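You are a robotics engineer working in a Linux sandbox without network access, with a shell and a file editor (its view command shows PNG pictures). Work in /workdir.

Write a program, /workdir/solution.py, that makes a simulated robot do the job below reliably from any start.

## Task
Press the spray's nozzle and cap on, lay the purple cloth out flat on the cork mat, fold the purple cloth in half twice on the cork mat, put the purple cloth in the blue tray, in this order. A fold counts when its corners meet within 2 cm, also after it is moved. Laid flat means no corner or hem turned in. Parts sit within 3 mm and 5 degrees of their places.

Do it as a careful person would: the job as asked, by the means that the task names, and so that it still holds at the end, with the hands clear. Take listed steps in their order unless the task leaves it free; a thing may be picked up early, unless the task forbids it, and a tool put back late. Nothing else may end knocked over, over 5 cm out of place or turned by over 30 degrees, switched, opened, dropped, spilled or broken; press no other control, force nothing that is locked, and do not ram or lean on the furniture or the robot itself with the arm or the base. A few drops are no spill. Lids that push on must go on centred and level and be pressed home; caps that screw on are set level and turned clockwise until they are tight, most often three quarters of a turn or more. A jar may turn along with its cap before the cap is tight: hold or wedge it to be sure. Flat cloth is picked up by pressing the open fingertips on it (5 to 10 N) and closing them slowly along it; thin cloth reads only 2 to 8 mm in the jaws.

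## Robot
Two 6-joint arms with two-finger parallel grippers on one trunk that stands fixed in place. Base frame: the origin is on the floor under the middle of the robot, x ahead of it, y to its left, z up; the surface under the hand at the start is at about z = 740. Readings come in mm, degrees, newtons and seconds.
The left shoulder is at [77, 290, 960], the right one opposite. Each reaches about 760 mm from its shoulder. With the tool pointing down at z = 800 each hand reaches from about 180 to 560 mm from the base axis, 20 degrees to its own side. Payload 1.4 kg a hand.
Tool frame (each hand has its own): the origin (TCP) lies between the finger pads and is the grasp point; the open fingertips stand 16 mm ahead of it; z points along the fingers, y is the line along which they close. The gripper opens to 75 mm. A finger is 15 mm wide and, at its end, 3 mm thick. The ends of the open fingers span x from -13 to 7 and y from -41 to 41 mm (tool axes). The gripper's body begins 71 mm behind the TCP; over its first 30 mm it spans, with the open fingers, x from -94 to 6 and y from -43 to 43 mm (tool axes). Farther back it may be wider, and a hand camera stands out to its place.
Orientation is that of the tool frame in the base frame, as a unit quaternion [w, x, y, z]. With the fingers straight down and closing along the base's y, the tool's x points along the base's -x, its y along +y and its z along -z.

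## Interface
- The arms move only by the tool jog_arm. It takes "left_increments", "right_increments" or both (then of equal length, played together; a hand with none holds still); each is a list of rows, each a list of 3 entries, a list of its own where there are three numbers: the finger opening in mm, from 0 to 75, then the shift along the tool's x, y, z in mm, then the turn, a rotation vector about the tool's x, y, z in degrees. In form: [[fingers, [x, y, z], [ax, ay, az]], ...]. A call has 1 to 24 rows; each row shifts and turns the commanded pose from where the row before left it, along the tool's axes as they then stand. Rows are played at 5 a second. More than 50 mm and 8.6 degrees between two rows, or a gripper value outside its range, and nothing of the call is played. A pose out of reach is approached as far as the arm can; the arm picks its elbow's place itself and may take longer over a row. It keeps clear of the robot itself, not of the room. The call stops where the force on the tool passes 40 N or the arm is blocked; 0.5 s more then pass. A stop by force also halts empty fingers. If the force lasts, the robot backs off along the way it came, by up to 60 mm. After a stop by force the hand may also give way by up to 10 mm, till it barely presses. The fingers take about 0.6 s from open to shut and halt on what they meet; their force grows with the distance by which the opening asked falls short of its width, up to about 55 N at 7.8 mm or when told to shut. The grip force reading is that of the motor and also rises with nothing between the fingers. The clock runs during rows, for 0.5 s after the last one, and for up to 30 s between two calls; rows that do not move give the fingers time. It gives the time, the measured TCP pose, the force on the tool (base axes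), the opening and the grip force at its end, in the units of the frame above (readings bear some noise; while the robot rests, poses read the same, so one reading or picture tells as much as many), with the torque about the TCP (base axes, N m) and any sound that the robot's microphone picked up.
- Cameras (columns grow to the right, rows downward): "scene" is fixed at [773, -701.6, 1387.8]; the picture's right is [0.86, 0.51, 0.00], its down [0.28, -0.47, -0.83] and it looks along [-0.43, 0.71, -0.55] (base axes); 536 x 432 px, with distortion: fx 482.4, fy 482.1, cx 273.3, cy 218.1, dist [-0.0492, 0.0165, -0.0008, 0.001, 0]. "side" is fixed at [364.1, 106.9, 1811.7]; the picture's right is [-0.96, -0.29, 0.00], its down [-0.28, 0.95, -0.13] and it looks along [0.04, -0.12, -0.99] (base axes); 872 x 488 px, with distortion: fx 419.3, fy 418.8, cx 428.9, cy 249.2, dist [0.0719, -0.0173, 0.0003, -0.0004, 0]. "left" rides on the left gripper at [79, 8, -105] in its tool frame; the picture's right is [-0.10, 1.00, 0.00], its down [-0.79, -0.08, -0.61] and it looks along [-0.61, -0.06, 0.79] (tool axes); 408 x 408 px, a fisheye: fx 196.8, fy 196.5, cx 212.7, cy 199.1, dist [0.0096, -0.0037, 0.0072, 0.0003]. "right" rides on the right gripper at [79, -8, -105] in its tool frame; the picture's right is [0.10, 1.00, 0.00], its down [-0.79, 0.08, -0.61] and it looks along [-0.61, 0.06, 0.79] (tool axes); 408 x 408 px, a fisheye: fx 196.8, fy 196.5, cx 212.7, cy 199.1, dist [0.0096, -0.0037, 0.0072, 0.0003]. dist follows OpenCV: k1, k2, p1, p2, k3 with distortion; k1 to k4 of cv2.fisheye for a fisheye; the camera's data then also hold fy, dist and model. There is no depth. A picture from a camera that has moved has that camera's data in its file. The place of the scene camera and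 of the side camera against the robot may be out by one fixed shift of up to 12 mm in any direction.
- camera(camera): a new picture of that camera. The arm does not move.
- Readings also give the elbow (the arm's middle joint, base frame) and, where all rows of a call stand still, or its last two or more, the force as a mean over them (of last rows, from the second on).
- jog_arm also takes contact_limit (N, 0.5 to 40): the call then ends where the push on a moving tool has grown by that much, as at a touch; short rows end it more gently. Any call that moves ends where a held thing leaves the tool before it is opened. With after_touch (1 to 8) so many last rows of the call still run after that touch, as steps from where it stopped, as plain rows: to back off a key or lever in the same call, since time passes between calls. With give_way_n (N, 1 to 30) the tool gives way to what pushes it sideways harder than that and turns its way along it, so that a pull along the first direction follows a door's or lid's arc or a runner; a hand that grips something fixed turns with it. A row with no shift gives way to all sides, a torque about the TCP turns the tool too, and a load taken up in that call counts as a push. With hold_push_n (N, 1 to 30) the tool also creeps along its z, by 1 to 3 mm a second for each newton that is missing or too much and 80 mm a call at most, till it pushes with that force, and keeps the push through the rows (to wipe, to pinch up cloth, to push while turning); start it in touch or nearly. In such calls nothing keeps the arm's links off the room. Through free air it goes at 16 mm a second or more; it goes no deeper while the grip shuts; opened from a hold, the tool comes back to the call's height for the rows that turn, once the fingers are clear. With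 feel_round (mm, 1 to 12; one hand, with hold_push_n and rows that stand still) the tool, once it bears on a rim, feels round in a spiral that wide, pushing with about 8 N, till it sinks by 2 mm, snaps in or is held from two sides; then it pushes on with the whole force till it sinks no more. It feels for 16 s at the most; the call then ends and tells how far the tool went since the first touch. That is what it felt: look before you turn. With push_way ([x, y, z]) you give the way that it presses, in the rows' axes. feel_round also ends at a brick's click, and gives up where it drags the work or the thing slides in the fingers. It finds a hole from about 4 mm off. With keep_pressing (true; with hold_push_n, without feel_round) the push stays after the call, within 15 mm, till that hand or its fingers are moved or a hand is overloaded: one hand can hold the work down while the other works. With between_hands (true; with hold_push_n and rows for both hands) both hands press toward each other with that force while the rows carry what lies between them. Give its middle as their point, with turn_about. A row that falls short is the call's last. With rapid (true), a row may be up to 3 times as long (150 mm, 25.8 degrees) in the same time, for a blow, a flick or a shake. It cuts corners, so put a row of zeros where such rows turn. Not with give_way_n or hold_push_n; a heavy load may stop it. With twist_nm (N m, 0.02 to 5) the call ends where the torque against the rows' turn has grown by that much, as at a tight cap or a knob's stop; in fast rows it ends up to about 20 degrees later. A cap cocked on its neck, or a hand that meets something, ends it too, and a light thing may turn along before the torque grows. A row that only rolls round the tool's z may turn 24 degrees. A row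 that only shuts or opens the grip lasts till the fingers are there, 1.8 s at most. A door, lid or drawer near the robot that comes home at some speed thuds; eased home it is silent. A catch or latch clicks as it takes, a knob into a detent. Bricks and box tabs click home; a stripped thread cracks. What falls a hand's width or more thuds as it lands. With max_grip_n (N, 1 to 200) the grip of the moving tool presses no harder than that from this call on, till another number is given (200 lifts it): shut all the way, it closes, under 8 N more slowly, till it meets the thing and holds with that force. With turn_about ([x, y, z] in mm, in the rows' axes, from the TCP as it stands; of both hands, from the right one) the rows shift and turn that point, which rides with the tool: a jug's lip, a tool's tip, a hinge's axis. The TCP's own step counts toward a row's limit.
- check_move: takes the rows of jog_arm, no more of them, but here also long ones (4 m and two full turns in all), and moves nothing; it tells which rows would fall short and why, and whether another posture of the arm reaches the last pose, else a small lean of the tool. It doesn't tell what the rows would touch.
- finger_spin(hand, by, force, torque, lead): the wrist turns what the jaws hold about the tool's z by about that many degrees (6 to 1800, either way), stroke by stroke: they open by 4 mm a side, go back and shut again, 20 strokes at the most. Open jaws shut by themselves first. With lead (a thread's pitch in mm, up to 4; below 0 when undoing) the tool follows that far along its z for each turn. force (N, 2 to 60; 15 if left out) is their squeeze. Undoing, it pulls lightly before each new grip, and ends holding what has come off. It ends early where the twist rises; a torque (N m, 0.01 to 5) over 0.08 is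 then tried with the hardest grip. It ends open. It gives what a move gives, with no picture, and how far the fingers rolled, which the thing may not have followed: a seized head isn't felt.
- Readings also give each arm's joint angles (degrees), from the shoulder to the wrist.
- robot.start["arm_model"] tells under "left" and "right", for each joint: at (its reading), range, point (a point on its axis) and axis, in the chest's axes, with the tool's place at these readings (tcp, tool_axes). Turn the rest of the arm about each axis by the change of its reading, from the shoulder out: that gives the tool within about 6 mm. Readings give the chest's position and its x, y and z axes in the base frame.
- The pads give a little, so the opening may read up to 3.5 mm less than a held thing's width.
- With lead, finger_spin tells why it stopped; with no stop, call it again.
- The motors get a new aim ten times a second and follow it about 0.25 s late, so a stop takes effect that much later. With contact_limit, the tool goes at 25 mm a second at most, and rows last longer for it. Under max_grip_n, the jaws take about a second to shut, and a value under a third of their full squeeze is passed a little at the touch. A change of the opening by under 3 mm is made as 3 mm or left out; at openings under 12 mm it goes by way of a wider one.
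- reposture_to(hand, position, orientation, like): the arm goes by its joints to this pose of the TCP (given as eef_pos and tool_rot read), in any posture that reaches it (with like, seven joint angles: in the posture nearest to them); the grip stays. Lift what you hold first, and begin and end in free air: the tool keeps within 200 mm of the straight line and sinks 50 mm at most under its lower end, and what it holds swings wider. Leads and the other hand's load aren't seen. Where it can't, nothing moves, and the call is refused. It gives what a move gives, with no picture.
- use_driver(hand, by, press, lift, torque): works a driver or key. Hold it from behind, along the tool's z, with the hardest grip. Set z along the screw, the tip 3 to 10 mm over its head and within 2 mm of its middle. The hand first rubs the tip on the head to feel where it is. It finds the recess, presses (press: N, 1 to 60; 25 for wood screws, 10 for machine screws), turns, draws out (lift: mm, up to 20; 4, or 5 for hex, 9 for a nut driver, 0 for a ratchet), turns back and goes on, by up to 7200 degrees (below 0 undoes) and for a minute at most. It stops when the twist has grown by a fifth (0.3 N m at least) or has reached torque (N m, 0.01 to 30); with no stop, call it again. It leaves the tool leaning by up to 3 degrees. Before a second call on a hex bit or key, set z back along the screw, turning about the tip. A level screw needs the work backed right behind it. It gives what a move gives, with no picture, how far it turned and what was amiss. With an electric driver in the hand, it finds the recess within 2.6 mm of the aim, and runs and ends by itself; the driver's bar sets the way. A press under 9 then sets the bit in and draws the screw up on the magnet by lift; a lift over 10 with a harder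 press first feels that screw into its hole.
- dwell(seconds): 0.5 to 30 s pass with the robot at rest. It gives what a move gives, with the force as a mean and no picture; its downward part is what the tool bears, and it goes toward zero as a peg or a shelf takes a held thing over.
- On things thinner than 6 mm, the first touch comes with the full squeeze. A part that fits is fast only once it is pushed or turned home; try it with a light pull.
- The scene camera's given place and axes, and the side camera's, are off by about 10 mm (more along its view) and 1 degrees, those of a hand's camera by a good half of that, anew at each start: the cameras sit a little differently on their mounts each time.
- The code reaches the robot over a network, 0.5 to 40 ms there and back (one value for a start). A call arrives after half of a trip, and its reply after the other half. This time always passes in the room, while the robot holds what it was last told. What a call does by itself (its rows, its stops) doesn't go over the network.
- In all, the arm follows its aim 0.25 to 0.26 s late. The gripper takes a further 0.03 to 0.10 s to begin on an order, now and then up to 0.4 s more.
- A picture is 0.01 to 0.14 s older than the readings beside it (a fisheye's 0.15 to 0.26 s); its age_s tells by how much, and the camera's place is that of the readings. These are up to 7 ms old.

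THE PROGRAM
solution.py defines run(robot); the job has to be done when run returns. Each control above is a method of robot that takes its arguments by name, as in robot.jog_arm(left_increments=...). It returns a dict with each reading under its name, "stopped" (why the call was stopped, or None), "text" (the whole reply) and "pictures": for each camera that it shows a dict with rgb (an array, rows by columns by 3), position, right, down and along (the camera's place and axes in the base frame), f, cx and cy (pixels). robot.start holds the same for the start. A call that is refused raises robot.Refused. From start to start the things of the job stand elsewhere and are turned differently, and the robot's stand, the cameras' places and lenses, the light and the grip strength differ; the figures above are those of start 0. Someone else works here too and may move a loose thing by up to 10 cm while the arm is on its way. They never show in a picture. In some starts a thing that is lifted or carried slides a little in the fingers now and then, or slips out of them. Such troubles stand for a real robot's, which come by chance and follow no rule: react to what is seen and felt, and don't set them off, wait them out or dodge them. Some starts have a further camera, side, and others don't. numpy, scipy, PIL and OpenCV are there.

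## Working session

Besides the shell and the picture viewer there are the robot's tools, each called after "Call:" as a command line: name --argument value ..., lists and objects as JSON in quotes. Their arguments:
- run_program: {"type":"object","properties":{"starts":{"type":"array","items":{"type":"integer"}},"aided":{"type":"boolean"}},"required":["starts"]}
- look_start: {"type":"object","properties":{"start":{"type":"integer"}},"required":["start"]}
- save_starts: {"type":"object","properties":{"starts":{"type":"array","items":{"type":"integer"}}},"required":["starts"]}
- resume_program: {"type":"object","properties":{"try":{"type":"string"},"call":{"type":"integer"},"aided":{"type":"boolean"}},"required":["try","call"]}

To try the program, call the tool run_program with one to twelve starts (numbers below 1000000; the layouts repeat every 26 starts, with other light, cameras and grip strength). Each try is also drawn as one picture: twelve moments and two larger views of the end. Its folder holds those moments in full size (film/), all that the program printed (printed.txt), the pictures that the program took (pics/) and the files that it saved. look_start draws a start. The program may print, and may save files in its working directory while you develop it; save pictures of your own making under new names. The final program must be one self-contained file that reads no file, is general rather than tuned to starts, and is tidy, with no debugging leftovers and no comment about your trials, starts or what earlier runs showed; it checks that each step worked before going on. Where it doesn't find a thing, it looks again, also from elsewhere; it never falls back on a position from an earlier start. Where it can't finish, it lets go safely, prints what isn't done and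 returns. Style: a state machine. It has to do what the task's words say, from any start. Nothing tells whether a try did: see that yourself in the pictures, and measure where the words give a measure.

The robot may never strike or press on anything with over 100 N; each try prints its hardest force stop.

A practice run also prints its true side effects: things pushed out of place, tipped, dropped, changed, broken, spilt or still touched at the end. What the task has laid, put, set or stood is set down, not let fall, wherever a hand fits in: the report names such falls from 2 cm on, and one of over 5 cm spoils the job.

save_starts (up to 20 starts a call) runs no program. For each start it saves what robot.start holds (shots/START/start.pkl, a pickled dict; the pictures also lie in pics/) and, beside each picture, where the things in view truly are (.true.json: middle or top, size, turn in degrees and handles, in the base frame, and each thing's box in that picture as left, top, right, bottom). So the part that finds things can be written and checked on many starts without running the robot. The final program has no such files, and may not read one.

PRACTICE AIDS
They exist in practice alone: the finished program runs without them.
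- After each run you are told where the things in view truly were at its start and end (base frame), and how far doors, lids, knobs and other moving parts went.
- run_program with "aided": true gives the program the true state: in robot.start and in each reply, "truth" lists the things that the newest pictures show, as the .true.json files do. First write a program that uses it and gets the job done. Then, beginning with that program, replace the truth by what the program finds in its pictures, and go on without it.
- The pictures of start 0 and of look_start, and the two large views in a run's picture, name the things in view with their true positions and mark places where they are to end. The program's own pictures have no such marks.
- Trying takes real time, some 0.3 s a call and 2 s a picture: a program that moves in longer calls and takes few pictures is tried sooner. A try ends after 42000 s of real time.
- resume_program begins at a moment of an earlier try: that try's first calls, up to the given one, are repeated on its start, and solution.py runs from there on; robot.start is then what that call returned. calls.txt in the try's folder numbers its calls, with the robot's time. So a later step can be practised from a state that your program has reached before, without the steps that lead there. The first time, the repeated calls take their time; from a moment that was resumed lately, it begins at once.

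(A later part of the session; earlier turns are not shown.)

```bash
cd /workdir && for r in 118_start10 118_start18 118_start0; do echo == $r; awk '/STATE fold_first/{on=1} on{print} /MISS1/{on=0}' runs/$r/dev.txt | grep -v "rake\|taken\|GOALS" | cut -c1-200 | head -42; done; cat src/exp_fold3.py | cut -c1-260
```

```text
== 118_start10
[321] STATE fold_first 515.9
[321] DRAW fold1 {'a1': 'low', 'lean1': 15.0}
[325]    hover left (-86, 12) 0.0
[327]    hover right (93, 12) 0.0
[327]    corner [1,4] 0:[1,1,7]
[327]    corner [1,5] 3:[0,-4,9]
[335]     pulled l w1.8 (-81, 10, -18) 0:[3,-8,11] r w1.8 (90, 12, 9) 3:[0,-6,-1]
[336]     far l w1.8 (-81, 10, -18) 1:[4,36,1] r w1.8 (90, 12, 9) 2:[12,-11,4]
[339]    corner [-8,33] 1:[15,2,1]
[341]    corner [14,-6] 2:[2,-3,4]
[349]     short l w1.8 (-82, 21, -15) 0:[35,8,21] 1:[19,-3,3] r w1.8 (91, -9, -4) 2:[-49,13,6] 3:[39,-8,16]
[349]    crease [172. 120.] [36.  0.]
[352]     down l w1.8 (-86, 22, -6) 0:[2,9,21] 1:[19,-4,1] r w1.8 (91, -9, -4) 2:[-49,13,6] 3:[38,-7,16]
[359]     laid l w22.1 (-88, 23, 0) 0:[-10,13,2] 1:[19,-4,1] r w21.6 (90, -9, -4) 2:[-50,14,7] 3:[3,-17,13]
[359] STATE check_first 559.0
[364]    QUAD fold1 area 0.51 sides [160.1 286.5 144.1 313.2] gaps [12.5 14.1 10.8  7.7] wob 11.1
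[364]    TRUE fold1 0.52 top 763.0 sides [ 34. 261.  62. 274.] z [ 2.  1.  7. 13.]
[364]    MISS1 [[1,0],[2,3]] ['[-30,15,-1]', '[51,34,-6]']
== 118_start18
[561] STATE fold_first 980.2
[561] DRAW fold1 {'a1': 'high', 'lean1': 15.0}
[565]    hover left (-93, 12) 0.0
[567]    hover right (86, 12) 0.0
[567]    corner [4,0] 2:[1,0,5]
[567]    corner [2,7] 3:[14,2,8]
[575]     pulled l w1.3 (-94, 13, 0) 2:[2,-2,4] r w1.8 (85, 13, 0) 3:[1,-14,10]
[576]     far l w1.3 (-94, 13, 0) 1:[2,2,3] r w1.8 (85, 13, 0) 0:[-14,9,9]
[579]    corner [6,0] 1:[3,2,3]
[581]    corner [-16,9] 0:[1,-1,10]
[589]     short l w1.3 (-90, 12, -15) 1:[3,2,3] 2:[35,19,15] r w1.9 (81, 12, 15) 0:[1,-1,12] 3:[34,-10,22]
[589]    crease [153.5 165. ] [18.4 32.8]
[592]     down l w1.3 (-90, 12, -14) 1:[10,1,3] 2:[15,20,14] r w1.9 (81, 12, 15) 0:[-27,5,11] 3:[4,-10,21]
[599]     laid l w21.9 (-94, 12, 0) 1:[11,0,5] 2:[4,11,6] r w21.8 (85, 11, 0) 0:[-28,5,9] 3:[-8,-11,2]
[599] STATE check_first 1021.1
[604]    QUAD fold1 area 0.5 sides [147.5 302.  146.9 303. ] gaps [ 5.8 12.6  4.6  9.4] wob 10.3
[604]    TRUE fold1 0.51 top 759.0 sides [287.  13. 287.  26.] z [9. 5. 6. 2.]
[604]    MISS1 [[1,2],[0,3]] ['[-6,11,-1]', '[21,14,7]']
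[667] STATE fold_first 1136.3
[667] DRAW fold1 {'a1': 'low', 'lean1': 28.0}
[671]    hover left (-87, 12) 0.0
[673]    hover right (92, 12) 0.0
[673]    corner [3,-3] 2:[3,-2,1]
[673]    corner [-2,4] 1:[0,-1,8]
[681]     pulled l w1.6 (-89, 13, 0) 2:[2,-11,-2] r w1.9 (91, 13, 0) 1:[1,4,16]
[682]     far l w1.6 (-89, 13, 0) 3:[4,17,1] r w1.9 (91, 13, 0) 0:[12,-12,2]
[685]    corner [5,16] 3:[2,1,1]
[687]    corner [10,-12] 0:[2,0,1]
[695]     short l w1.6 (-82, 11, -27) 2:[35,9,10] 3:[2,1,1] r w1.8 (85, 11, 27) 0:[-14,-1,1] 1:[28,4,26]
[695]    crease [171. 159.] [36.  25.2]
[698]     down l w1.6 (-82, 11, -28) 2:[3,9,9] 3:[4,1,1] r w1.8 (86, 10, 28) 0:[-18,-2,3] 1:[4,4,25]
[699] TEXT right hand out of reach, approached as far as the arm can: row 4 (row 4: joint 4 at its end (1 is at the shoulder); short by 4.0 mm and 0.0 degrees)
[700] TEXT right hand out of reach, approached as far as the arm can: row 2 (row 2: joint 4 at its end (1 is at the shoulder); short by 11.0 mm and 0.0 degrees)
[705]     laid l w21.9 (-82, 11, -27) 2:[-5,14,1] 3:[4,0,1] r w22.2 (86, 10, 29) 0:[-19,-1,2] 1:[0,-7,23]
[705] STATE check_first 1175.6
[710]    QUAD fold1 area 0.5 sides [146.6 302.1 144.5 301.5] gaps [ 4.5  5.5 14.8  4.4] wob 11.0
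[710]    TRUE fold1 0.51 top 760.0 sides [ 13. 284.  16. 291.] z [1. 9. 1. 1.]
[710]    MISS1 [[3,2],[0,1]] ['[-10,13,0]', '[7,7,-8]']
== 118_start0
[178] STATE fold_first 281.8
[178] DRAW fold1 {'a1': 'high', 'lean1': 28.0}
[182]    hover left (-91, 12) 0.0
[184]    hover right (88, 12) 0.0
[184]    corner [4,6] 3:[4,7,1]
[184]    corner [1,5] 2:[2,-2,13]
[192]     pulled l w1.7 (-90, 12, 0) 3:[1,-2,2] r w1.9 (88, 12, 0) 2:[1,-13,12]
[193]     far l w1.7 (-90, 12, 0) 0:[19,6,7] r w1.9 (88, 12, 0) 1:[21,1,1]
[196]    corner [17,4] 0:[2,2,7]
[198]    corner [18,2] 1:[3,0,2]
[206]     short l w1.7 (-84, 11, -27) 0:[2,2,7] 3:[36,19,13] r w1.9 (81, 10, 28) 1:[3,-2,1] 2:[32,-13,22]
[206]    crease [140. 147.] [ 1.5 10.2]
[209]     down l w1.7 (-84, 11, -28) 0:[2,2,7] 3:[34,19,13] r w1.9 (84, 12, 18) 1:[3,-4,1] 2:[23,-13,21]
[216]     laid l w22.4 (-89, 12, -1) 0:[5,-2,7] 3:[26,13,13] r w21.9 (87, 12, -1) 1:[3,-4,1] 2:[10,-8,1]
[216] STATE check_first 324.5
[221]    QUAD fold1 area 0.44 sides [136.9 293.1 128.8 298. ] gaps [2.  4.2 2.1 8.6] wob 6.4
[221]    TRUE fold1 0.45 top 766.0 sides [291.   9. 281.  26.] z [ 7.  1.  1. 13.]
[221]    MISS1 [[0,3],[1,2]] ['[21,15,-6]', '[8,4,0]']
[298] STATE fold_first 456.9
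[298] DRAW fold1 {'a1': 'low', 'lean1': 15.0}
[302]    hover left (-85, 12) 0.0
[304]    hover right (94, 12) 0.0
[304]    corner [2,3] 0:[1,0,1]
[304]    corner [4,4] 1:[0,-4,6]
[312]     pulled l w2.3 (-85, 13, 0) 0:[0,-13,2] r w1.7 (95, 13, -1) 1:[1,-9,9]
[313]     far l w2.3 (-85, 13, 0) 3:[28,5,16] r w1.7 (95, 13, -1) 2:[-5,14,1]
[316]    corner [8,8] 3:[20,-4,15]
[318]    corner [-4,14] 2:[0,0,1]
[326]     short l w2.3 (-81, 11, -15) 0:[37,6,14] 3:[17,-4,14] r w1.7 (91, 11, 15) 1:[35,-11,20] 2:[0,0,1]
[326]    crease [154.5 170. ] [19.6 36. ]
[329]     down l w2.3 (-81, 11, -15) 0:[17,6,14] 3:[16,-4,14] r w1.7 (78, 4, 4) 1:[5,-10,21] 2:[-7,1,1]
[336]     laid l w21.5 (-83, 12, 0) 0:[-22,11,14] 3:[16,-5,14] r w21.5 (77, 5, 0) 1:[-2,-14,2] 2:[-8,1,1]
[336] STATE check_first 500.2
[341]    QUAD fold1 area 0.51 sides [141.8 294.7 158.5 304.5] gaps [ 2.7  1.3 11.9  8.2] wob 9.5
[341]    TRUE fold1 0.52 top 758.0 sides [282.  17. 284.  41.] z [14.  2.  1. 14.]
[341]    MISS1 [[3,0],[2,1]] ['[-39,13,0]', '[5,16,-1]']
[473] STATE fold_first 732.3
[473] DRAW fold1 {'a1': 'low', 'lean1': 28.0}
[477]    hover left (-88, 12) 0.0
[479]    hover right (91, 12) 0.0
[479]    corner [-4,5] 0:[-4,-3,1]
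[479]    corner [9,4] 3:[3,12,1]

def at_corner(hold, e=None):
    if MATTRUE[0] is None: return ''
    C = tc(); e = hold.corner if e is None else e
    d = np.column_stack([(C - e) @ hold.way, (C - e) @ hold.side, C[:, 2] - e[2]]); return ' '.join(f'{i}:{ints(d[i])}' for i in range(4) if norm(d[i]) < 80)
def ytl(A):
    L=np.degrees(np.arcsin(A[2,1])); return yt(A)+(int(round(L)),)
def lying(tag, holds, pic=True):
    if MATTRUE[0] is None: return log('   ',tag,*[ytl(a.axes) for a in holds])
    W[0].rig.look('scene').tag = tag
    for a in holds:
        if pic and globals().get('HANDS'): a.glimpse().tag = tag
    log('   ', tag, *[f'{a.side[0]} w{a.width} {ytl(a.axes)} ' + at_corner(h) for a, h in holds.items()])
def held(tag, holds):
    if MATTRUE[0] is None: return log('   ',tag,*[ytl(a.axes) for a in holds],round(gap(*[balls(a,*a.pose) for a in W[0].rig.arms])) if W[0] else '')
    W[0].rig.look('scene').tag = tag
    log('   ', tag, *[f'{a.side[0]} w{a.width} {ytl(a.axes)} ' + at_corner(h, tip_of(a.pose)) for a, h in holds.items()])
def both(tag, arm, hold, goal, wish):
    miss=int(angle_between(arm.axes,wish))
    if MATTRUE[0] is None: return log('   ',tag,ytl(arm.axes),miss)
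    W[0].rig.look('scene').tag = tag
    log('   ', tag, f'w{arm.width}', miss, at_corner(hold, tip_of(arm.pose)), '|', at_corner(goal))

def draw(what,*a):
    if not globals().get('DRAW'): return
    v={k:random.choice(o) for k,o in DRAW.get(what,{}).items()}
    if v: PAR.update(v); log('DRAW',what,v)
PAR.update(dips=(1.3,2.4),pushes=(7.,10.),far=430.,overs=(6.,-4.),in3=26.,g3=40.,lean3=0.,fall3=(20.,0.),h3=[22,26,32,42,52,58,58,58],prof3=((110.,58.),(58.,50.),(22.,30.),(0.,14.)),hx=11.,lean1=15.,pre=20.,depth1=21.,depth2=20.,fall2=(20.,30.),
  arc2=[[(20,65,.98,-5,5,-5),(45,90,.98,-20,10,-10)],[(70,75,.98,-35,15,-15),(90,58,.98,-45,20,-15)],[(110,50,.98,-45,25,-15)],[(130,46,.98,-35,30,-15)],[(150,42,.98,-22,35,-15)],[(168,32,.99,-8,40,-15),(180,14,1.,0,40,-15)]])
def stack(tag,arm):
    if MATTRUE[0] is None: return log('   ',tag,ytl(arm.axes))
    W[0].rig.look('scene').tag=tag; C=tc(); (a,b),(c,d)=LAST['prs']; C=C[[a,b,d,c]]
    log('   ',tag,f'w{arm.width}',ytl(arm.axes),'grip',ints(C[3]-tip_of(arm.pose)),'DAB-C',*[ints(p-C[3]) for p in C[:3]],'max',int(norm(C[:,None]-C).max()))

PAR.update(how3='stroke',more2=2.,fine=(20.,36.),overs=(6.,2.))
def closeups(q,tag):
    rig=W[0].rig
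    if not globals().get('CLOSE') or tag=='look': return
    todo=[]
    if tag=='fold1' and q.sides.min()<175: todo=[(vec(1,1,0),45.,55.),(vec(1,-1,0),-45.,55.)]
    if tag in('fold2','tray') and q.sides.max()<200: todo=[(vec(1,-1,0),b,e) for b,e in ((-45.,45.),(-100.,45.),(-70.,75.))]
    for d,b,e in todo:
        p=q.corners[(q.corners@d).argmax()]
        try: v=eye_on(rig,p-10*d,b,e)
        except Failed as x: v=None
        if v is None: log('   no closeup',b,e); continue
        v.tag='close_'+tag; v.mount=(q.corners,p); w=v.origin-p; log('   closeup',tag,int(heading(w)),int(np.degrees(np.arcsin(unit(w)[2]))),int(norm(w)))
    if todo:
        glide(rig,{a:home(a) for a in rig.arms}); v=rig.look('scene'); v.tag='far_'+tag; v.mount=(q.corners,p)
PAR.update(lean2=40.,sink1=6.)
def arcs(a,b,c): return [[(20,65,a,-5,5,-5),(45,90,a,-20,10,-10)],[(70,75,b,-35,15,-15),(90,58,b,-45,20,-15)],[(110,50,c,-45,25,-15)],[(130,46,c,-35,30,-15)],[(150,42,.98,-22,35,-15)],[(168,32,.99,-8,40,-15),(180,14,1.,0,40,-15)]]
PAR.update(dips=(1.3,1.6),pushes=(7.,20.),leads=(2.,3.),slack=(0.,8.,16.),arc2=arcs(.9,.92,.95))
PAR.update(fall1=(22.,(9.,5.),24.),fall2=(18.,(11.,8.),28.),fall3=(20.,(0.,5.)))
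PAR.update(rakefrom=0.,depth0=21.,again=60.,fall0=(22.,(9.,5.),20.),out2=5.,overs=(6.,4.))
def eye_on(rig, point, bearing, elevation, distance=170.0):
    """A view of a point from as near as a hand's camera gets to a bearing and an elevation, or None."""
    options = []
    for arm in rig.arms:
        mount = arm.model.camera_mount()[0]
        for turn, more, farther in ((0, 0, 0), (-15, 0, 0), (15, 0, 0), (0, 15, 0), (0, 0, 60), (-30, 0, 40), (30, 0, 40), (0, 15, 90)):
            way = along(bearing + turn) * np.cos(np.radians(elevation + more)) + UP * np.sin(np.radians(elevation + more))
            points, sight = point + way * (distance + farther) - POSTURES @ mount, -way @ POSTURES
            cost = strain(arm, points, POSTURES, (0.0, -30.0)) + abs(turn) + more + 0.3 * farther + 0.1 * np.abs(TILTS - 20.0)
            cost += 40.0 * np.abs(sight[:, 1]) + 1000.0 * ((sight[:, 0] < -0.45) | (sight[:, 0] > 0.2) | (sight[:, 2] < 0.7))
            options.append((cost.min(), arm, points[cost.argmin()], POSTURES[cost.argmin()]))
    cost, arm, *pose = min(options, key=lambda option: option[0])
    if cost > 1000.0:
        return None
    glide(rig, {each: pose if each is arm else home(each) for each in rig.arms}, {arm: [OPEN]})
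    return arm.look()

def stack(tag,arm,wish=None):
    miss='' if wish is None else int(angle_between(arm.axes,wish))
    if MATTRUE[0] is None: return log('   ',tag,ytl(arm.axes),miss)
    W[0].rig.look('scene').tag=tag; C=tc(); (a,b),(c,d)=LAST['prs']; C=C[[a,b,d,c]]
    R=rot(2,-45.-heading(C.mean(0)-tw('cloth')))
    log('   ',tag,f'w{arm.width}',ytl(arm.axes),miss,'turn',int(heading(C.mean(0)-tw('cloth'))+45),'DAB-C',*[ints(R@(p-C[3])) for p in C[:3]],'max',int(norm(C[:,None]-C).max()))
PAR.update(lead3=3.,fall3=(16.,(0.,5.)))

LYAW,LTILT=(g.ravel() for g in np.meshgrid(np.arange(-30.,31.,10.),np.arange(50.,76.,5.)))
def low_plan(rig, point, bearings, height=27.):
    options=[]
    for arm in rig.arms:
        if arm in holding(rig): continue
        mount=arm.model.camera_mount()[0]
        for bearing in bearings:
            for turn in (0,-12,12,-24,24):
                for distance,more in ((95.,0.),(130.,0.),(170.,8.),(210.,20.)):
                    axes=tool_axes(bearing+turn+LYAW,LTILT)
                    points=at_height(point,MAT_Z+height+more)-along(bearing+turn)*distance-axes@mount
                    cost=strain(arm,points,axes,(0.,60.,120.))+2*abs(turn)+0.3*distance+0.3*np.abs(LYAW)+1000.*(points[:,2]-lowest_tip(axes)<MAT_Z+32.)
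                    options.append((cost.min(),arm,points[cost.argmin()],axes[cost.argmin()],bearing+turn,distance))
    return min(options,key=lambda o:o[0])
def low_view(rig, point, bearings):
    cost,arm,p,A,b,d=low_plan(rig,point,bearings)
    log('   low',ints(bearings),round(cost),arm.side,yt(A),b,d)
    if cost>1000: return None
    glide(rig,{each:(p+UP*120.,A) if each is arm else home(each) for each in rig.arms if each not in holding(rig)},{arm:[OPEN]})
    arm.move(p+UP*12.,A,20.); settle(rig,{arm:(p,A)})
    v=arm.glimpse(); arm.move(p+UP*120.,A)
    return v
PAR.update(out1=8.,dip2=1.6,inset2=20.,overs=(2.5,8.),out2=1.)
def closeups(q,tag):
    if not globals().get('CLOSE') or tag!='fold2' or q.sides.max()>200: return
    p=q.corners[(q.corners@vec(1,-1,0)).argmax()]
    try: v=low_view(W[0].rig,p,(45.,))
    except Failed as x: v=None
    if v is not None: v.tag='low'; v.mount=(q.corners,p)
CORNER=[(-230,-215,24),(-150,-146,52),(-70,-70,52),(22,22,40),(12,80,30)]
ASIDE=[(-190,-260,24),(-60,-190,44),(0,-110,54),(12,-20,48),(10,80,30)]
PAR.update(track=CORNER,yaws=((-150.,20.,70.),(-60.,-20.,0.)),parts=(-130.,-10.),depth4=24.,less=(-8.,4.,16.,28.))
def nip(tag,arm,way):
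    if MATTRUE[0] is None: return log('   ',tag,arm.width)
    W[0].rig.look('scene').tag=tag; C=tc(); (a,b),(c,d)=LAST['prs']; C=C[[a,b,d,c]]
    if globals().get('HANDS'): arm.glimpse().tag=tag
    log('   ',tag,f'w{arm.width}',round(arm.force[2]),'DABC',*[ints(rot(2,-heading(way))@(p-at_height(tip_of(arm.pose),743))) for p in C],'max',int(norm(C[:,None]-C).max()),int(norm((C[:,None]-C)[...,:2]).max()))
PAR.update(out1=(3.,7.),overs=(14.,16.),tilt5=10.,past=6.,push5=3.,yaws=((-200.,-20.,70.),(-60.,-22.,0.)),track=[(-230,-215,24),(-150,-146,52),(-70,-70,52),(24,22,40),(22,78,30)])
ARC=dict(slow=arcs(.9,.92,.95),fast=[sum(arcs(.9,.92,.95)[:5],[]),arcs(.9,.92,.95)[5]])
def draw(what,*a):
    if not globals().get('DRAW'): return
    v={k:random.choice(o) for k,o in DRAW.get(what,{}).items()}
    if v: PAR.update(v); log('DRAW',what,v)
    if 'arc' in v: PAR['arc2']=ARC[v['arc']]
TRACK=dict(kink=[(-230,-215,24),(-150,-146,52),(-70,-70,52),(24,22,40),(22,78,30)],line=[(-185,-228,26),(-128,-140,52),(-60,-38,52),(-10,35,42),(22,78,30)])
PAR.update(out1=(-4.,14.),overs=(7.,4.),depth2=22.,inset2=18.,arc2=ARC['fast'],track=TRACK['line'])
_draw=draw
def draw(what,*a):
    _draw(what)
    if what=='stow' and 'tr' in PAR: PAR['track']=TRACK[PAR['tr']]
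    if 'sw1' in PAR: PAR['fall1']=(22.,(9.,5.),PAR['sw1'])
    if 'sw2' in PAR: PAR['fall2']=(18.,(11.,8.),PAR['sw2'])

ARC1=dict(high=([(.04,35.),(.22,70.),(.46,112.),(.66,92.)],[(.8,60.),(.92,28.)]),low=([(.04,35.),(.2,64.),(.38,78.),(.54,64.)],[(.7,30.),(.8,14.)]))
PAR.update(arc1=ARC1['low'],hx=12.,h2=15.,half=(146.,146.),early2=0.,fall0=(22.,(9.,5.),(20.,20.)),fall1=(22.,(9.,5.),8.),fall2=(18.,(12.,8.),-2.),
  arc2=[(20,65,.9,-5,5,-5),(45,90,.9,-20,10,-10),(70,75,.92,-35,15,-15),(90,58,.92,-45,20,-15),(110,50,.95,-45,25,-15),(130,46,.95,-35,30,-15),(150,42,.98,-22,35,-15),(168,32,.99,-8,40,-15),(180,17,1.,0,40,-15)])
def draw(what,*a):
    _draw(what)
    if 'a1' in PAR: PAR['arc1']=ARC1[PAR['a1']]
```

```bash
cd /workdir; for r in runs/118_start*; do awk -v r=${r#runs/118_start} '/MISS1/{m=$0} /STATE take_end/{if(!on)print "== " r m; on=1} on{print} /MISS2/{on=0}' $r/dev.txt | grep  "==\|DRAW\|lifted\|short\|crease\|laid\|QUAD\|MISS2" | cut -c1-190; done | head -130
```

```text
== 1[726]    MISS1 [[1,0],[2,3]] ['[11,0,-9]', '[2,-20,-6]']
[726] DRAW fold2 {'early2': 24.0}
[742]     lifted r w2.7 (5, 34, 0) 0:[-1,-7,12] 1:[-3,-5,0]
[751]     short r w2.7 (1, 19, 10) 0:[42,8,22] 1:[44,13,12] 2:[8,0,3] 3:[23,-1,10]
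[751]    crease [156.] [21.5]
[759]     laid r w18.4 (5, 20, 0) 0:[4,14,8] 1:[13,8,20] 2:[-5,3,1] 3:[2,3,8]
[764]    QUAD fold2 area 0.26 sides [151.3 149.  156.8 148.1] gaps [3.7 6.4 4.7 3. ] wob 4.6
[764]    MISS2 fold2 max 26 first ['[5,9,12]', '[1,-7,-7]'] second ['[7,-17,-19]', '[11,-1,0]']
== 13[232]    MISS1 [[1,0],[2,3]] ['[-11,2,-9]', '[-5,4,-2]']
[232] DRAW fold2 {'early2': 24.0}
[248]     lifted r w2.3 (0, 26, -1) 0:[-2,-6,17] 1:[-3,-2,-3]
[257]     short r w2.3 (-2, 11, 20) 0:[37,6,30] 1:[44,15,13] 2:[6,7,6] 3:[15,-9,2]
[257]    crease [153.] [17.8]
[265]     laid r w17.7 (1, 11, 0) 0:[-2,11,26] 1:[21,13,19] 2:[6,7,4] 3:[15,-10,1]
[270]    QUAD fold2 area 0.24 sides [148.8 144.1 150.4 140.2] gaps [ 2.8 10.3  5.1  2.5] wob 7.0
[270]    MISS2 fold2 max 36 first ['[-3,23,-7]', '[-17,-10,3]'] second ['[7,-15,-15]', '[20,17,-25]']
== 13[511]    MISS1 [[2,3],[1,0]] ['[-10,13,-14]', '[-14,5,-1]']
[511] DRAW fold2 {'early2': 24.0}
[527]     lifted r w2.3 (-4, 31, -1) 2:[-2,0,-1] 3:[-2,-10,13]
[536]     short r w2.3 (-11, 15, 25) 0:[-9,6,5] 1:[-4,21,3] 2:[44,17,15] 3:[39,3,26]
[536]    crease [154.5] [19.6]
[544]     laid r w17.7 (-3, 16, 0) 0:[-25,11,4] 1:[-10,25,3] 2:[11,23,19] 3:[-19,8,10]
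[549]    QUAD fold2 area 0.26 sides [157.7 161.8 148.1 138.1] gaps [ 3.6  8.3 14.9 11.1] wob 10.7
[549]    MISS2 fold2 max 40 first ['[-13,30,9]', '[-13,15,-1]'] second ['[-4,-21,-16]', '[-4,-6,-6]']
== 13[716]    MISS1 [[2,1],[3,0]] ['[-8,10,-1]', '[7,8,-2]']
[716] DRAW fold2 {'early2': 0.0}
[732]     lifted r w2.3 (-4, 23, 0) 1:[0,-18,11] 2:[-2,-8,8]
[741]     short r w2.3 (-6, 8, 15) 0:[5,1,7] 1:[41,-4,21] 2:[43,7,22] 3:[9,0,5]
[741]    crease [155.] [20.2]
[749]     laid r w18.3 (-2, 8, 0) 0:[1,1,5] 1:[4,-1,6] 2:[11,2,8] 3:[8,-1,4]
[754]    QUAD fold2 area 0.26 sides [149.5 155.3 159.9 139. ] gaps [ 2.   4.2 11.6  7.1] wob 7.3
[754]    MISS2 fold2 max 10 first ['[-2,7,2]', '[3,7,-1]'] second ['[3,-3,-4]', '[-2,-3,-1]']
== 18[710]    MISS1 [[3,2],[0,1]] ['[-10,13,0]', '[7,7,-8]']
[710] DRAW fold2 {'early2': 24.0}
[726]     lifted r w2.5 (0, 39, 0) 2:[0,-24,-1] 3:[-3,-1,-2]
[735]     short r w2.5 (-15, 19, 40) 0:[17,-4,1] 1:[16,0,8] 2:[40,17,4] 3:[46,17,14]
[735]    crease [160.5] [27.1]
[743]     laid r w18.0 (-2, 24, 8) 0:[17,-4,1] 1:[14,0,7] 2:[18,11,5] 3:[19,10,20]
== 2[368]    MISS1 [[3,0],[2,1]] ['[8,14,10]', '[2,10,-7]']
[368] DRAW fold2 {'early2': 24.0}
[384]     lifted r w2.0 (0, 29, 0) 0:[-1,6,-2] 3:[-1,-13,15]
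[393]     short r w1.7 (-8, 10, 40) 1:[3,4,8] 2:[11,1,1] 3:[34,3,22]
[393]    crease [154.] [19.]
[401]     laid r w18.3 (0, 13, 8) 1:[3,3,7] 2:[11,2,1] 3:[24,1,4]
[406]    QUAD fold2 area 0.26 sides [148.2 150.5 162.7 146.4] gaps [2.2 4.3 7.4 5.5] wob 5.3
[406]    MISS2 fold2 max 152 first ['[85,-105,-16]', '[0,8,-6]'] second ['[-1,-13,-3]', '[84,-126,-13]']
== 21[402]    MISS1 [[1,2],[0,3]] ['[-9,9,-3]', '[3,-3,-3]']
[402] DRAW fold2 {'early2': 24.0}
[418]     lifted r w2.7 (-1, 39, 0) 1:[-3,0,7] 2:[5,-16,1]
[427]     short r w2.7 (-9, 23, 20) 0:[4,2,5] 1:[42,16,20] 2:[42,0,5] 3:[9,5,5]
[427]    crease [156.] [21.5]
[435]     laid r w17.6 (0, 24, 0) 0:[-13,6,5] 1:[13,4,13] 2:[14,-3,9] 3:[-12,9,6]
[440]    QUAD fold2 area 0.26 sides [148.7 159.4 150.8 147.8] gaps [4.5 8.5 7.6 2. ] wob 5.9
[440]    MISS2 fold2 max 28 first ['[-7,-1,4]', '[3,-1,-1]'] second ['[-2,-26,-8]', '[-12,-26,-3]']
== 21[785]    MISS1 [[2,1],[3,0]] ['[2,4,-14]', '[11,17,-4]']
[785] DRAW fold2 {'early2': 0.0}
[801]     lifted r w2.3 (-6, 46, -1) 1:[-1,-5,19] 2:[-2,0,15]
[810]     short r w2.3 (-24, 27, 30) 0:[-3,7,4] 1:[35,5,31] 2:[37,10,29] 3:[15,-2,1]
[810]    crease [155.] [20.2]
[818]     laid r w17.9 (-6, 31, 0) 0:[-3,7,5] 1:[1,8,8] 2:[12,5,14] 3:[14,-2,1]
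[823]    QUAD fold2 area 0.25 sides [148.3 146.7 151.9 151.9] gaps [ 3.5 12.2  3.2  6. ] wob 8.6
[823]    MISS2 fold2 max 19 first ['[4,11,6]', '[11,16,-4]'] second ['[8,1,-13]', '[1,-4,-3]']
== 23[222]    MISS1 [[3,2],[0,1]] ['[-5,14,-16]', '[4,2,-13]']
[222] DRAW fold2 {'early2': 0.0}
[238]     lifted r w1.8 (-2, 45, 0) 2:[-1,-23,11] 3:[-2,-1,7]
[247]     short r w1.8 (-21, 22, 40) 0:[12,1,1] 1:[17,1,13] 3:[39,17,20]
[247]    crease [162.] [29.]
[255]     laid r w18.0 (-5, 30, 8) 0:[12,1,1] 1:[17,-1,13] 3:[13,14,11]
[260]    QUAD fold2 area 0.25 sides [145.2 142.8 156.2 148. ] gaps [2.  7.9 6.8 9.8] wob 6.4
[260]    MISS2 fold2 max 138 first ['[26,-130,-1]', '[-2,-5,-12]'] second ['[13,-2,-10]', '[41,-127,1]']
== 23[383]    MISS1 [[0,1],[3,2]] ['[-12,1,0]', '[14,7,-1]']
[383] DRAW fold2 {'early2': 24.0}
[399]     lifted r w2.0 (-2, 39, 0) 0:[-38,0,-27] 1:[-3,-5,-3]
[421]     lifted r w2.2 (-1, 40, 0) 0:[-2,-2,12] 1:[-2,-9,2]
[430]     short r w2.2 (-18, 19, 40) 0:[40,14,23] 1:[47,10,14] 2:[4,5,3] 3:[6,-3,1]
[430]    crease [161.] [27.8]
[438]     laid r w18.5 (-3, 25, 7) 0:[7,14,8] 1:[11,7,14] 2:[-1,7,1] 3:[6,-3,1]
[443]    QUAD fold2 area 0.26 sides [148.  156.4 155.7 148.8] gaps [ 2.4 10.9  8.4  8.4] wob 7.5
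[443]    MISS2 fold2 max 18 first ['[-7,-4,-6]', '[11,7,0]'] second ['[17,-1,-7]', '[-1,-12,-13]']
== 24[412]    MISS1 [[0,3],[1,2]] ['[-5,16,-12]', '[0,6,-2]']
[412] DRAW fold2 {'early2': 24.0}
[428]     lifted r w2.5 (0, 45, 0) 0:[-1,-2,-5] 3:[0,-10,7]
[437]     short r w1.5 (-14, 26, 30) 1:[12,-1,1] 2:[6,-1,3] 3:[42,6,5]
[437]    crease [188.] [36.]
[445]     laid r w18.0 (2, 31, 0) 0:[66,-13,4] 1:[12,-1,1] 2:[5,-1,3] 3:[2,6,4]
[450]    QUAD fold2 area 0.27 sides [155.6 180.1 158.  136.1] gaps [ 1.3  9.1 12.2  6. ] wob 7.3
[450]    MISS2 fold2 max 66 first ['[17,65,0]', '[0,7,-2]'] second ['[-10,-54,-3]', '[7,4,-1]']
== 24[584]    MISS1 [[2,1],[3,0]] ['[-9,18,-8]', '[1,2,-6]']
[584] DRAW fold2 {'early2': 24.0}
[600]     lifted r w2.4 (2, 42, -1) 1:[8,-16,5] 2:[-2,-10,10]
[609]     short r w2.4 (-11, 23, 30) 0:[17,-10,3] 1:[28,8,13] 2:[40,7,21] 3:[6,2,1]
[609]    crease [157.] [22.8]
[617]     laid r w17.9 (2, 27, 0) 0:[15,-10,1] 1:[-4,16,7] 2:[5,13,22] 3:[5,1,1]
[622]    QUAD fold2 area 0.24 sides [134.8 147.5 148.4 148.1] gaps [0.8 8.  8.2 7.8] wob 6.2
[622]    MISS2 fold2 max 32 first ['[3,9,15]', '[-10,-10,0]'] second ['[12,1,-21]', '[25,20,-6]']
== 3[299]    MISS1 [[0,3],[1,2]] ['[-1,19,-9]', '[-8,8,-3]']
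[299] DRAW fold2 {'early2': 24.0}
[315]     lifted r w2.2 (2, 42, 0) 0:[-1,-14,9] 3:[7,-22,12]
[324]     short r w2.2 (-15, 20, 40) 0:[40,5,19] 1:[13,6,1] 2:[9,-3,5] 3:[33,6,7]
[324]    crease [160.] [26.5]
[332]     laid r w18.2 (0, 27, 7) 0:[-3,13,13] 1:[13,6,1] 2:[9,-3,2] 3:[3,0,1]
[337]    QUAD fold2 area 0.24 sides [144.7 149.  150.2 146.5] gaps [11.9  9.8  7.7  5.2] wob 10.5
[337]    MISS2 fold2 max 22 first ['[-12,-6,12]', '[-9,4,-1]'] second ['[6,16,-12]', '[3,6,1]']
== 3[456]    MISS1 [[2,3],[1,0]] ['[11,9,-4]', '[-9,1,-1]']
[456] DRAW fold2 {'early2': 24.0}
[472]     lifted r w2.0 (-2, 44, -1) 2:[-6,-13,-4] 3:[-1,-3,0]
[481]     short r w1.7 (-22, 22, 40) 0:[29,-29,5] 1:[6,9,7] 2:[52,7,12] 3:[45,15,13]
[481]    crease [156.] [21.5]
[489]     laid r w18.2 (-5, 29, 6) 0:[26,-29,1] 1:[5,9,2] 2:[23,0,11] 3:[3,9,15]
[494]    QUAD fold2 area 0.26 sides [155.3 146.1 161.3 145.8] gaps [ 7.9 20.8 10.9  9.2] wob 17.6
[494]    MISS2 fold2 max 46 first ['[9,20,-4]', '[-39,-20,1]'] second ['[-9,-18,-9]', '[39,22,-14]']
== 5[252]    MISS1 [[2,3],[1,0]] ['[9,9,-2]', '[2,5,-9]']
[252] DRAW fold2 {'early2': 0.0}
[279]     lifted r w2.6 (-1, 45, -1) 2:[-4,-1,-1] 3:[-4,7,6]
[288]     short r w2.6 (-10, 29, 15) 0:[5,-1,13] 1:[9,0,6] 2:[51,15,14] 3:[48,21,23]
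[288]    crease [160.] [26.5]
[296]     laid r w17.8 (0, 31, 0) 0:[-12,8,13] 1:[0,3,6] 2:[14,9,15] 3:[2,24,11]
[301]    QUAD fold2 area 0.27 sides [150.  159.6 152.4 153.7] gaps [4.4 7.3 3.1 4.9] wob 5.1
[301]    MISS2 fold2 max 26 first ['[15,12,4]', '[5,12,-7]'] second ['[6,-14,-9]', '[16,-14,2]']
== 6[548]    MISS1 [[1,2],[0,3]] ['[-10,7,2]', '[-6,7,-1]']
[548] DRAW fold2 {'early2': 0.0}
[564]     lifted r w1.8 (3, 21, 0) 1:[-2,-3,10] 2:[3,-16,6]
[573]     short r w1.8 (1, 5, 40) 0:[15,5,1] 1:[36,8,22] 3:[14,1,3]
[573]    crease [156.] [21.5]
[581]     laid r w18.5 (4, 6, 8) 0:[15,5,1] 1:[16,8,10] 3:[13,1,1]
[586]    QUAD fold2 area 0.23 sides [144.2 147.7 149.1 135.2] gaps [2.9 7.1 9.5 2.7] wob 6.2
[586]    MISS2 fold2 max 134 first ['[98,-76,-16]', '[-4,2,0]'] second ['[3,-1,-9]', '[105,-79,-25]']
== 6[711]    MISS1 [[0,3],[1,2]] ['[5,13,-15]', '[-3,-4,-14]']
[711] DRAW fold2 {'early2': 0.0}
[727]     lifted r w1.8 (0, 30, 1) 0:[-12,-13,-4] 3:[0,-13,13]
```

```bash
cd /workdir && cat tools/cv.py; cat tools/shots.py | head -40; cat src/view.py
```

```text
# usage: cv.py regex RUNGLOB.. : rectified, contrast-stretched close views round the true corner nearest the hand
exec(open('/workdir/tools/ck.py').read())
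import re
ims=[];lab=[]
for r in sys.argv[2:]:
  for d in sorted(glob.glob(f'/workdir/runs/{r}')):
    S,mat=shots(d.split('/')[-1])
    for v in S:
        if v.tag and re.search(sys.argv[1],v.tag) and v.fisheye:
            C=tru(v,mat,'cloth','own_corners'); c=C[norm(C-v.origin).argmin()]
            near=C[norm(C-c)<60]; c=near.mean(0)
            if len(near)!=int(os.environ.get('NC',2)): continue
            x,y=np.meshgrid(np.arange(40,-80,-.4),np.arange(60,-60,-.4),indexing='ij')
            g=np.dstack([x+c[0],y+c[1],0*x+748]); im=v.sample(v.bgr,g).astype(float)
            pur=(im[...,0]+im[...,2])/2-im[...,1]>12
            m=np.median(im[pur].mean(-1)) if pur.any() else 100
            im=np.uint8(np.clip((im/m-0.45)*230,0,255))
            for p,z in zip(v.on_plane(v.project(near),748),near[:,2]): cv2.circle(im,(int((c[1]+60-p[1])/.4),int((c[0]+40-p[0])/.4)),2,(0,255,0) if z==near[:,2].max() else (0,0,255),-1)
            ims.append(im); lab.append(f'{d.split("/")[-1].replace("_start","/")} {v.n} {v.tag}')
sel=eval('list(range(len(ims)))'+os.environ.get('SEL',''))
print(len(ims))
mont([ims[i] for i in sel],'view/a.png',int(os.environ.get('COLS',5)),300,[lab[i] for i in sel])
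from common import *
exec(load('kin','view','calib'))
np.set_printoptions(precision=1,suppress=True,linewidth=200)
def shots(run):
    d=pickle.load(open(glob.glob(f'runs/{run}')[0]+'/shots.pkl','rb'));out=[]
    for s in d['shots']:
        v=View(s['pic']);v.__dict__.update(s);v.bgr=np.ascontiguousarray(s['pic']['rgb'][...,::-1]);out.append(v)
    mat=None
    if d['mat']: mat=Mat(d['mat'][0],0);mat.axes=d['mat'][1]
    return out,mat

# ---------------------------------------------------------------- cameras

class View:
    """One picture with its lens and its place in the base frame."""

    def __init__(self, picture):
        self.image = balanced(np.asarray(picture["rgb"]))
        self.origin = np.array(picture["position"], float)
        axes = np.column_stack([picture["right"], picture["down"], picture["along"]])
        self.axes = Rotation.from_matrix(axes).as_matrix()
        self.focal = vec(picture["f"], picture.get("fy", picture["f"]))
        self.centre = vec(picture["cx"], picture["cy"])
        self.dist = np.array(picture.get("dist", np.zeros(5)), float)
        self.fisheye = picture.get("model") == "fisheye"

    def pixels(self, local):
        """Pixels of points given in the camera's own axes."""
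        x, y, z = np.moveaxis(np.asarray(local, float), -1, 0)
        k = self.dist
        if self.fisheye:
            r = np.maximum(np.hypot(x, y), 1e-9)
            t = np.minimum(np.arctan2(r, z), 1.6)
            s = t * (1 + t * t * (k[0] + t * t * (k[1] + t * t * (k[2] + t * t * k[3])))) / r
            u, v = x * s, y * s
        else:
            z = np.maximum(z, 1e-3)
            x, y = np.clip(x / z, -1.8, 1.8), np.clip(y / z, -1.8, 1.8)
            r2 = np.minimum(x * x + y * y, 2.0)
            s = 1 + r2 * (k[0] + r2 * (k[1] + r2 * k[4]))
            u = x * s + 2 * k[2] * x * y + k[3] * (r2 + 2 * x * x)
            v = y * s + k[2] * (r2 + 2 * y * y) + 2 * k[3] * x * y
        return np.stack([u, v], -1) * self.focal + self.centre

    def local_rays(self, pixels):
        """Unit directions of pixels in the camera's own axes."""
        uv = (np.asarray(pixels, float) - self.centre) / self.focal
        k = self.dist
        if self.fisheye:
            r = np.maximum(np.linalg.norm(uv, axis=-1, keepdims=True), 1e-9)
            t = r
            for _ in range(8):
                t = r / (1 + t * t * (k[0] + t * t * (k[1] + t * t * (k[2] + t * t * k[3]))))
            return np.concatenate([uv / r * np.sin(t), np.cos(t)], -1)
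        xy, one = uv, np.ones_like(uv[..., :1])
        for _ in range(8):
            xy = xy + uv - (self.pixels(np.concatenate([xy, one], -1)) - self.centre) / self.focal
        rays = np.concatenate([xy, one], -1)
        return rays / np.linalg.norm(rays, axis=-1, keepdims=True)

    def project(self, points):
        return self.pixels((np.asarray(points, float) - self.origin) @ self.axes)

    def shows(self, pixels):
        """Whether pixels lie inside the picture and the lens's circle."""
        inside = ((pixels > 1.0) & (pixels < np.array(self.image.shape[1::-1]) - 2.0)).all(-1)
        return inside & ((norm((pixels - self.centre) / self.focal) < 1.08) | (not self.fisheye))

    def rays(self, pixels):
        return self.local_rays(pixels) @ self.axes.T

    def on_plane(self, pixels, z):
        rays = self.rays(pixels)
        return self.origin + rays * ((z - self.origin[2]) / np.minimum(rays[..., 2:], -1e-3))

    def sample(self, image, points, fill=0):
        """An image's values where a grid of base-frame points appears in it."""
        uv = self.project(points).astype(np.float32)
        return cv2.remap(image, uv[..., 0], uv[..., 1], cv2.INTER_LINEAR, borderValue=fill)
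```

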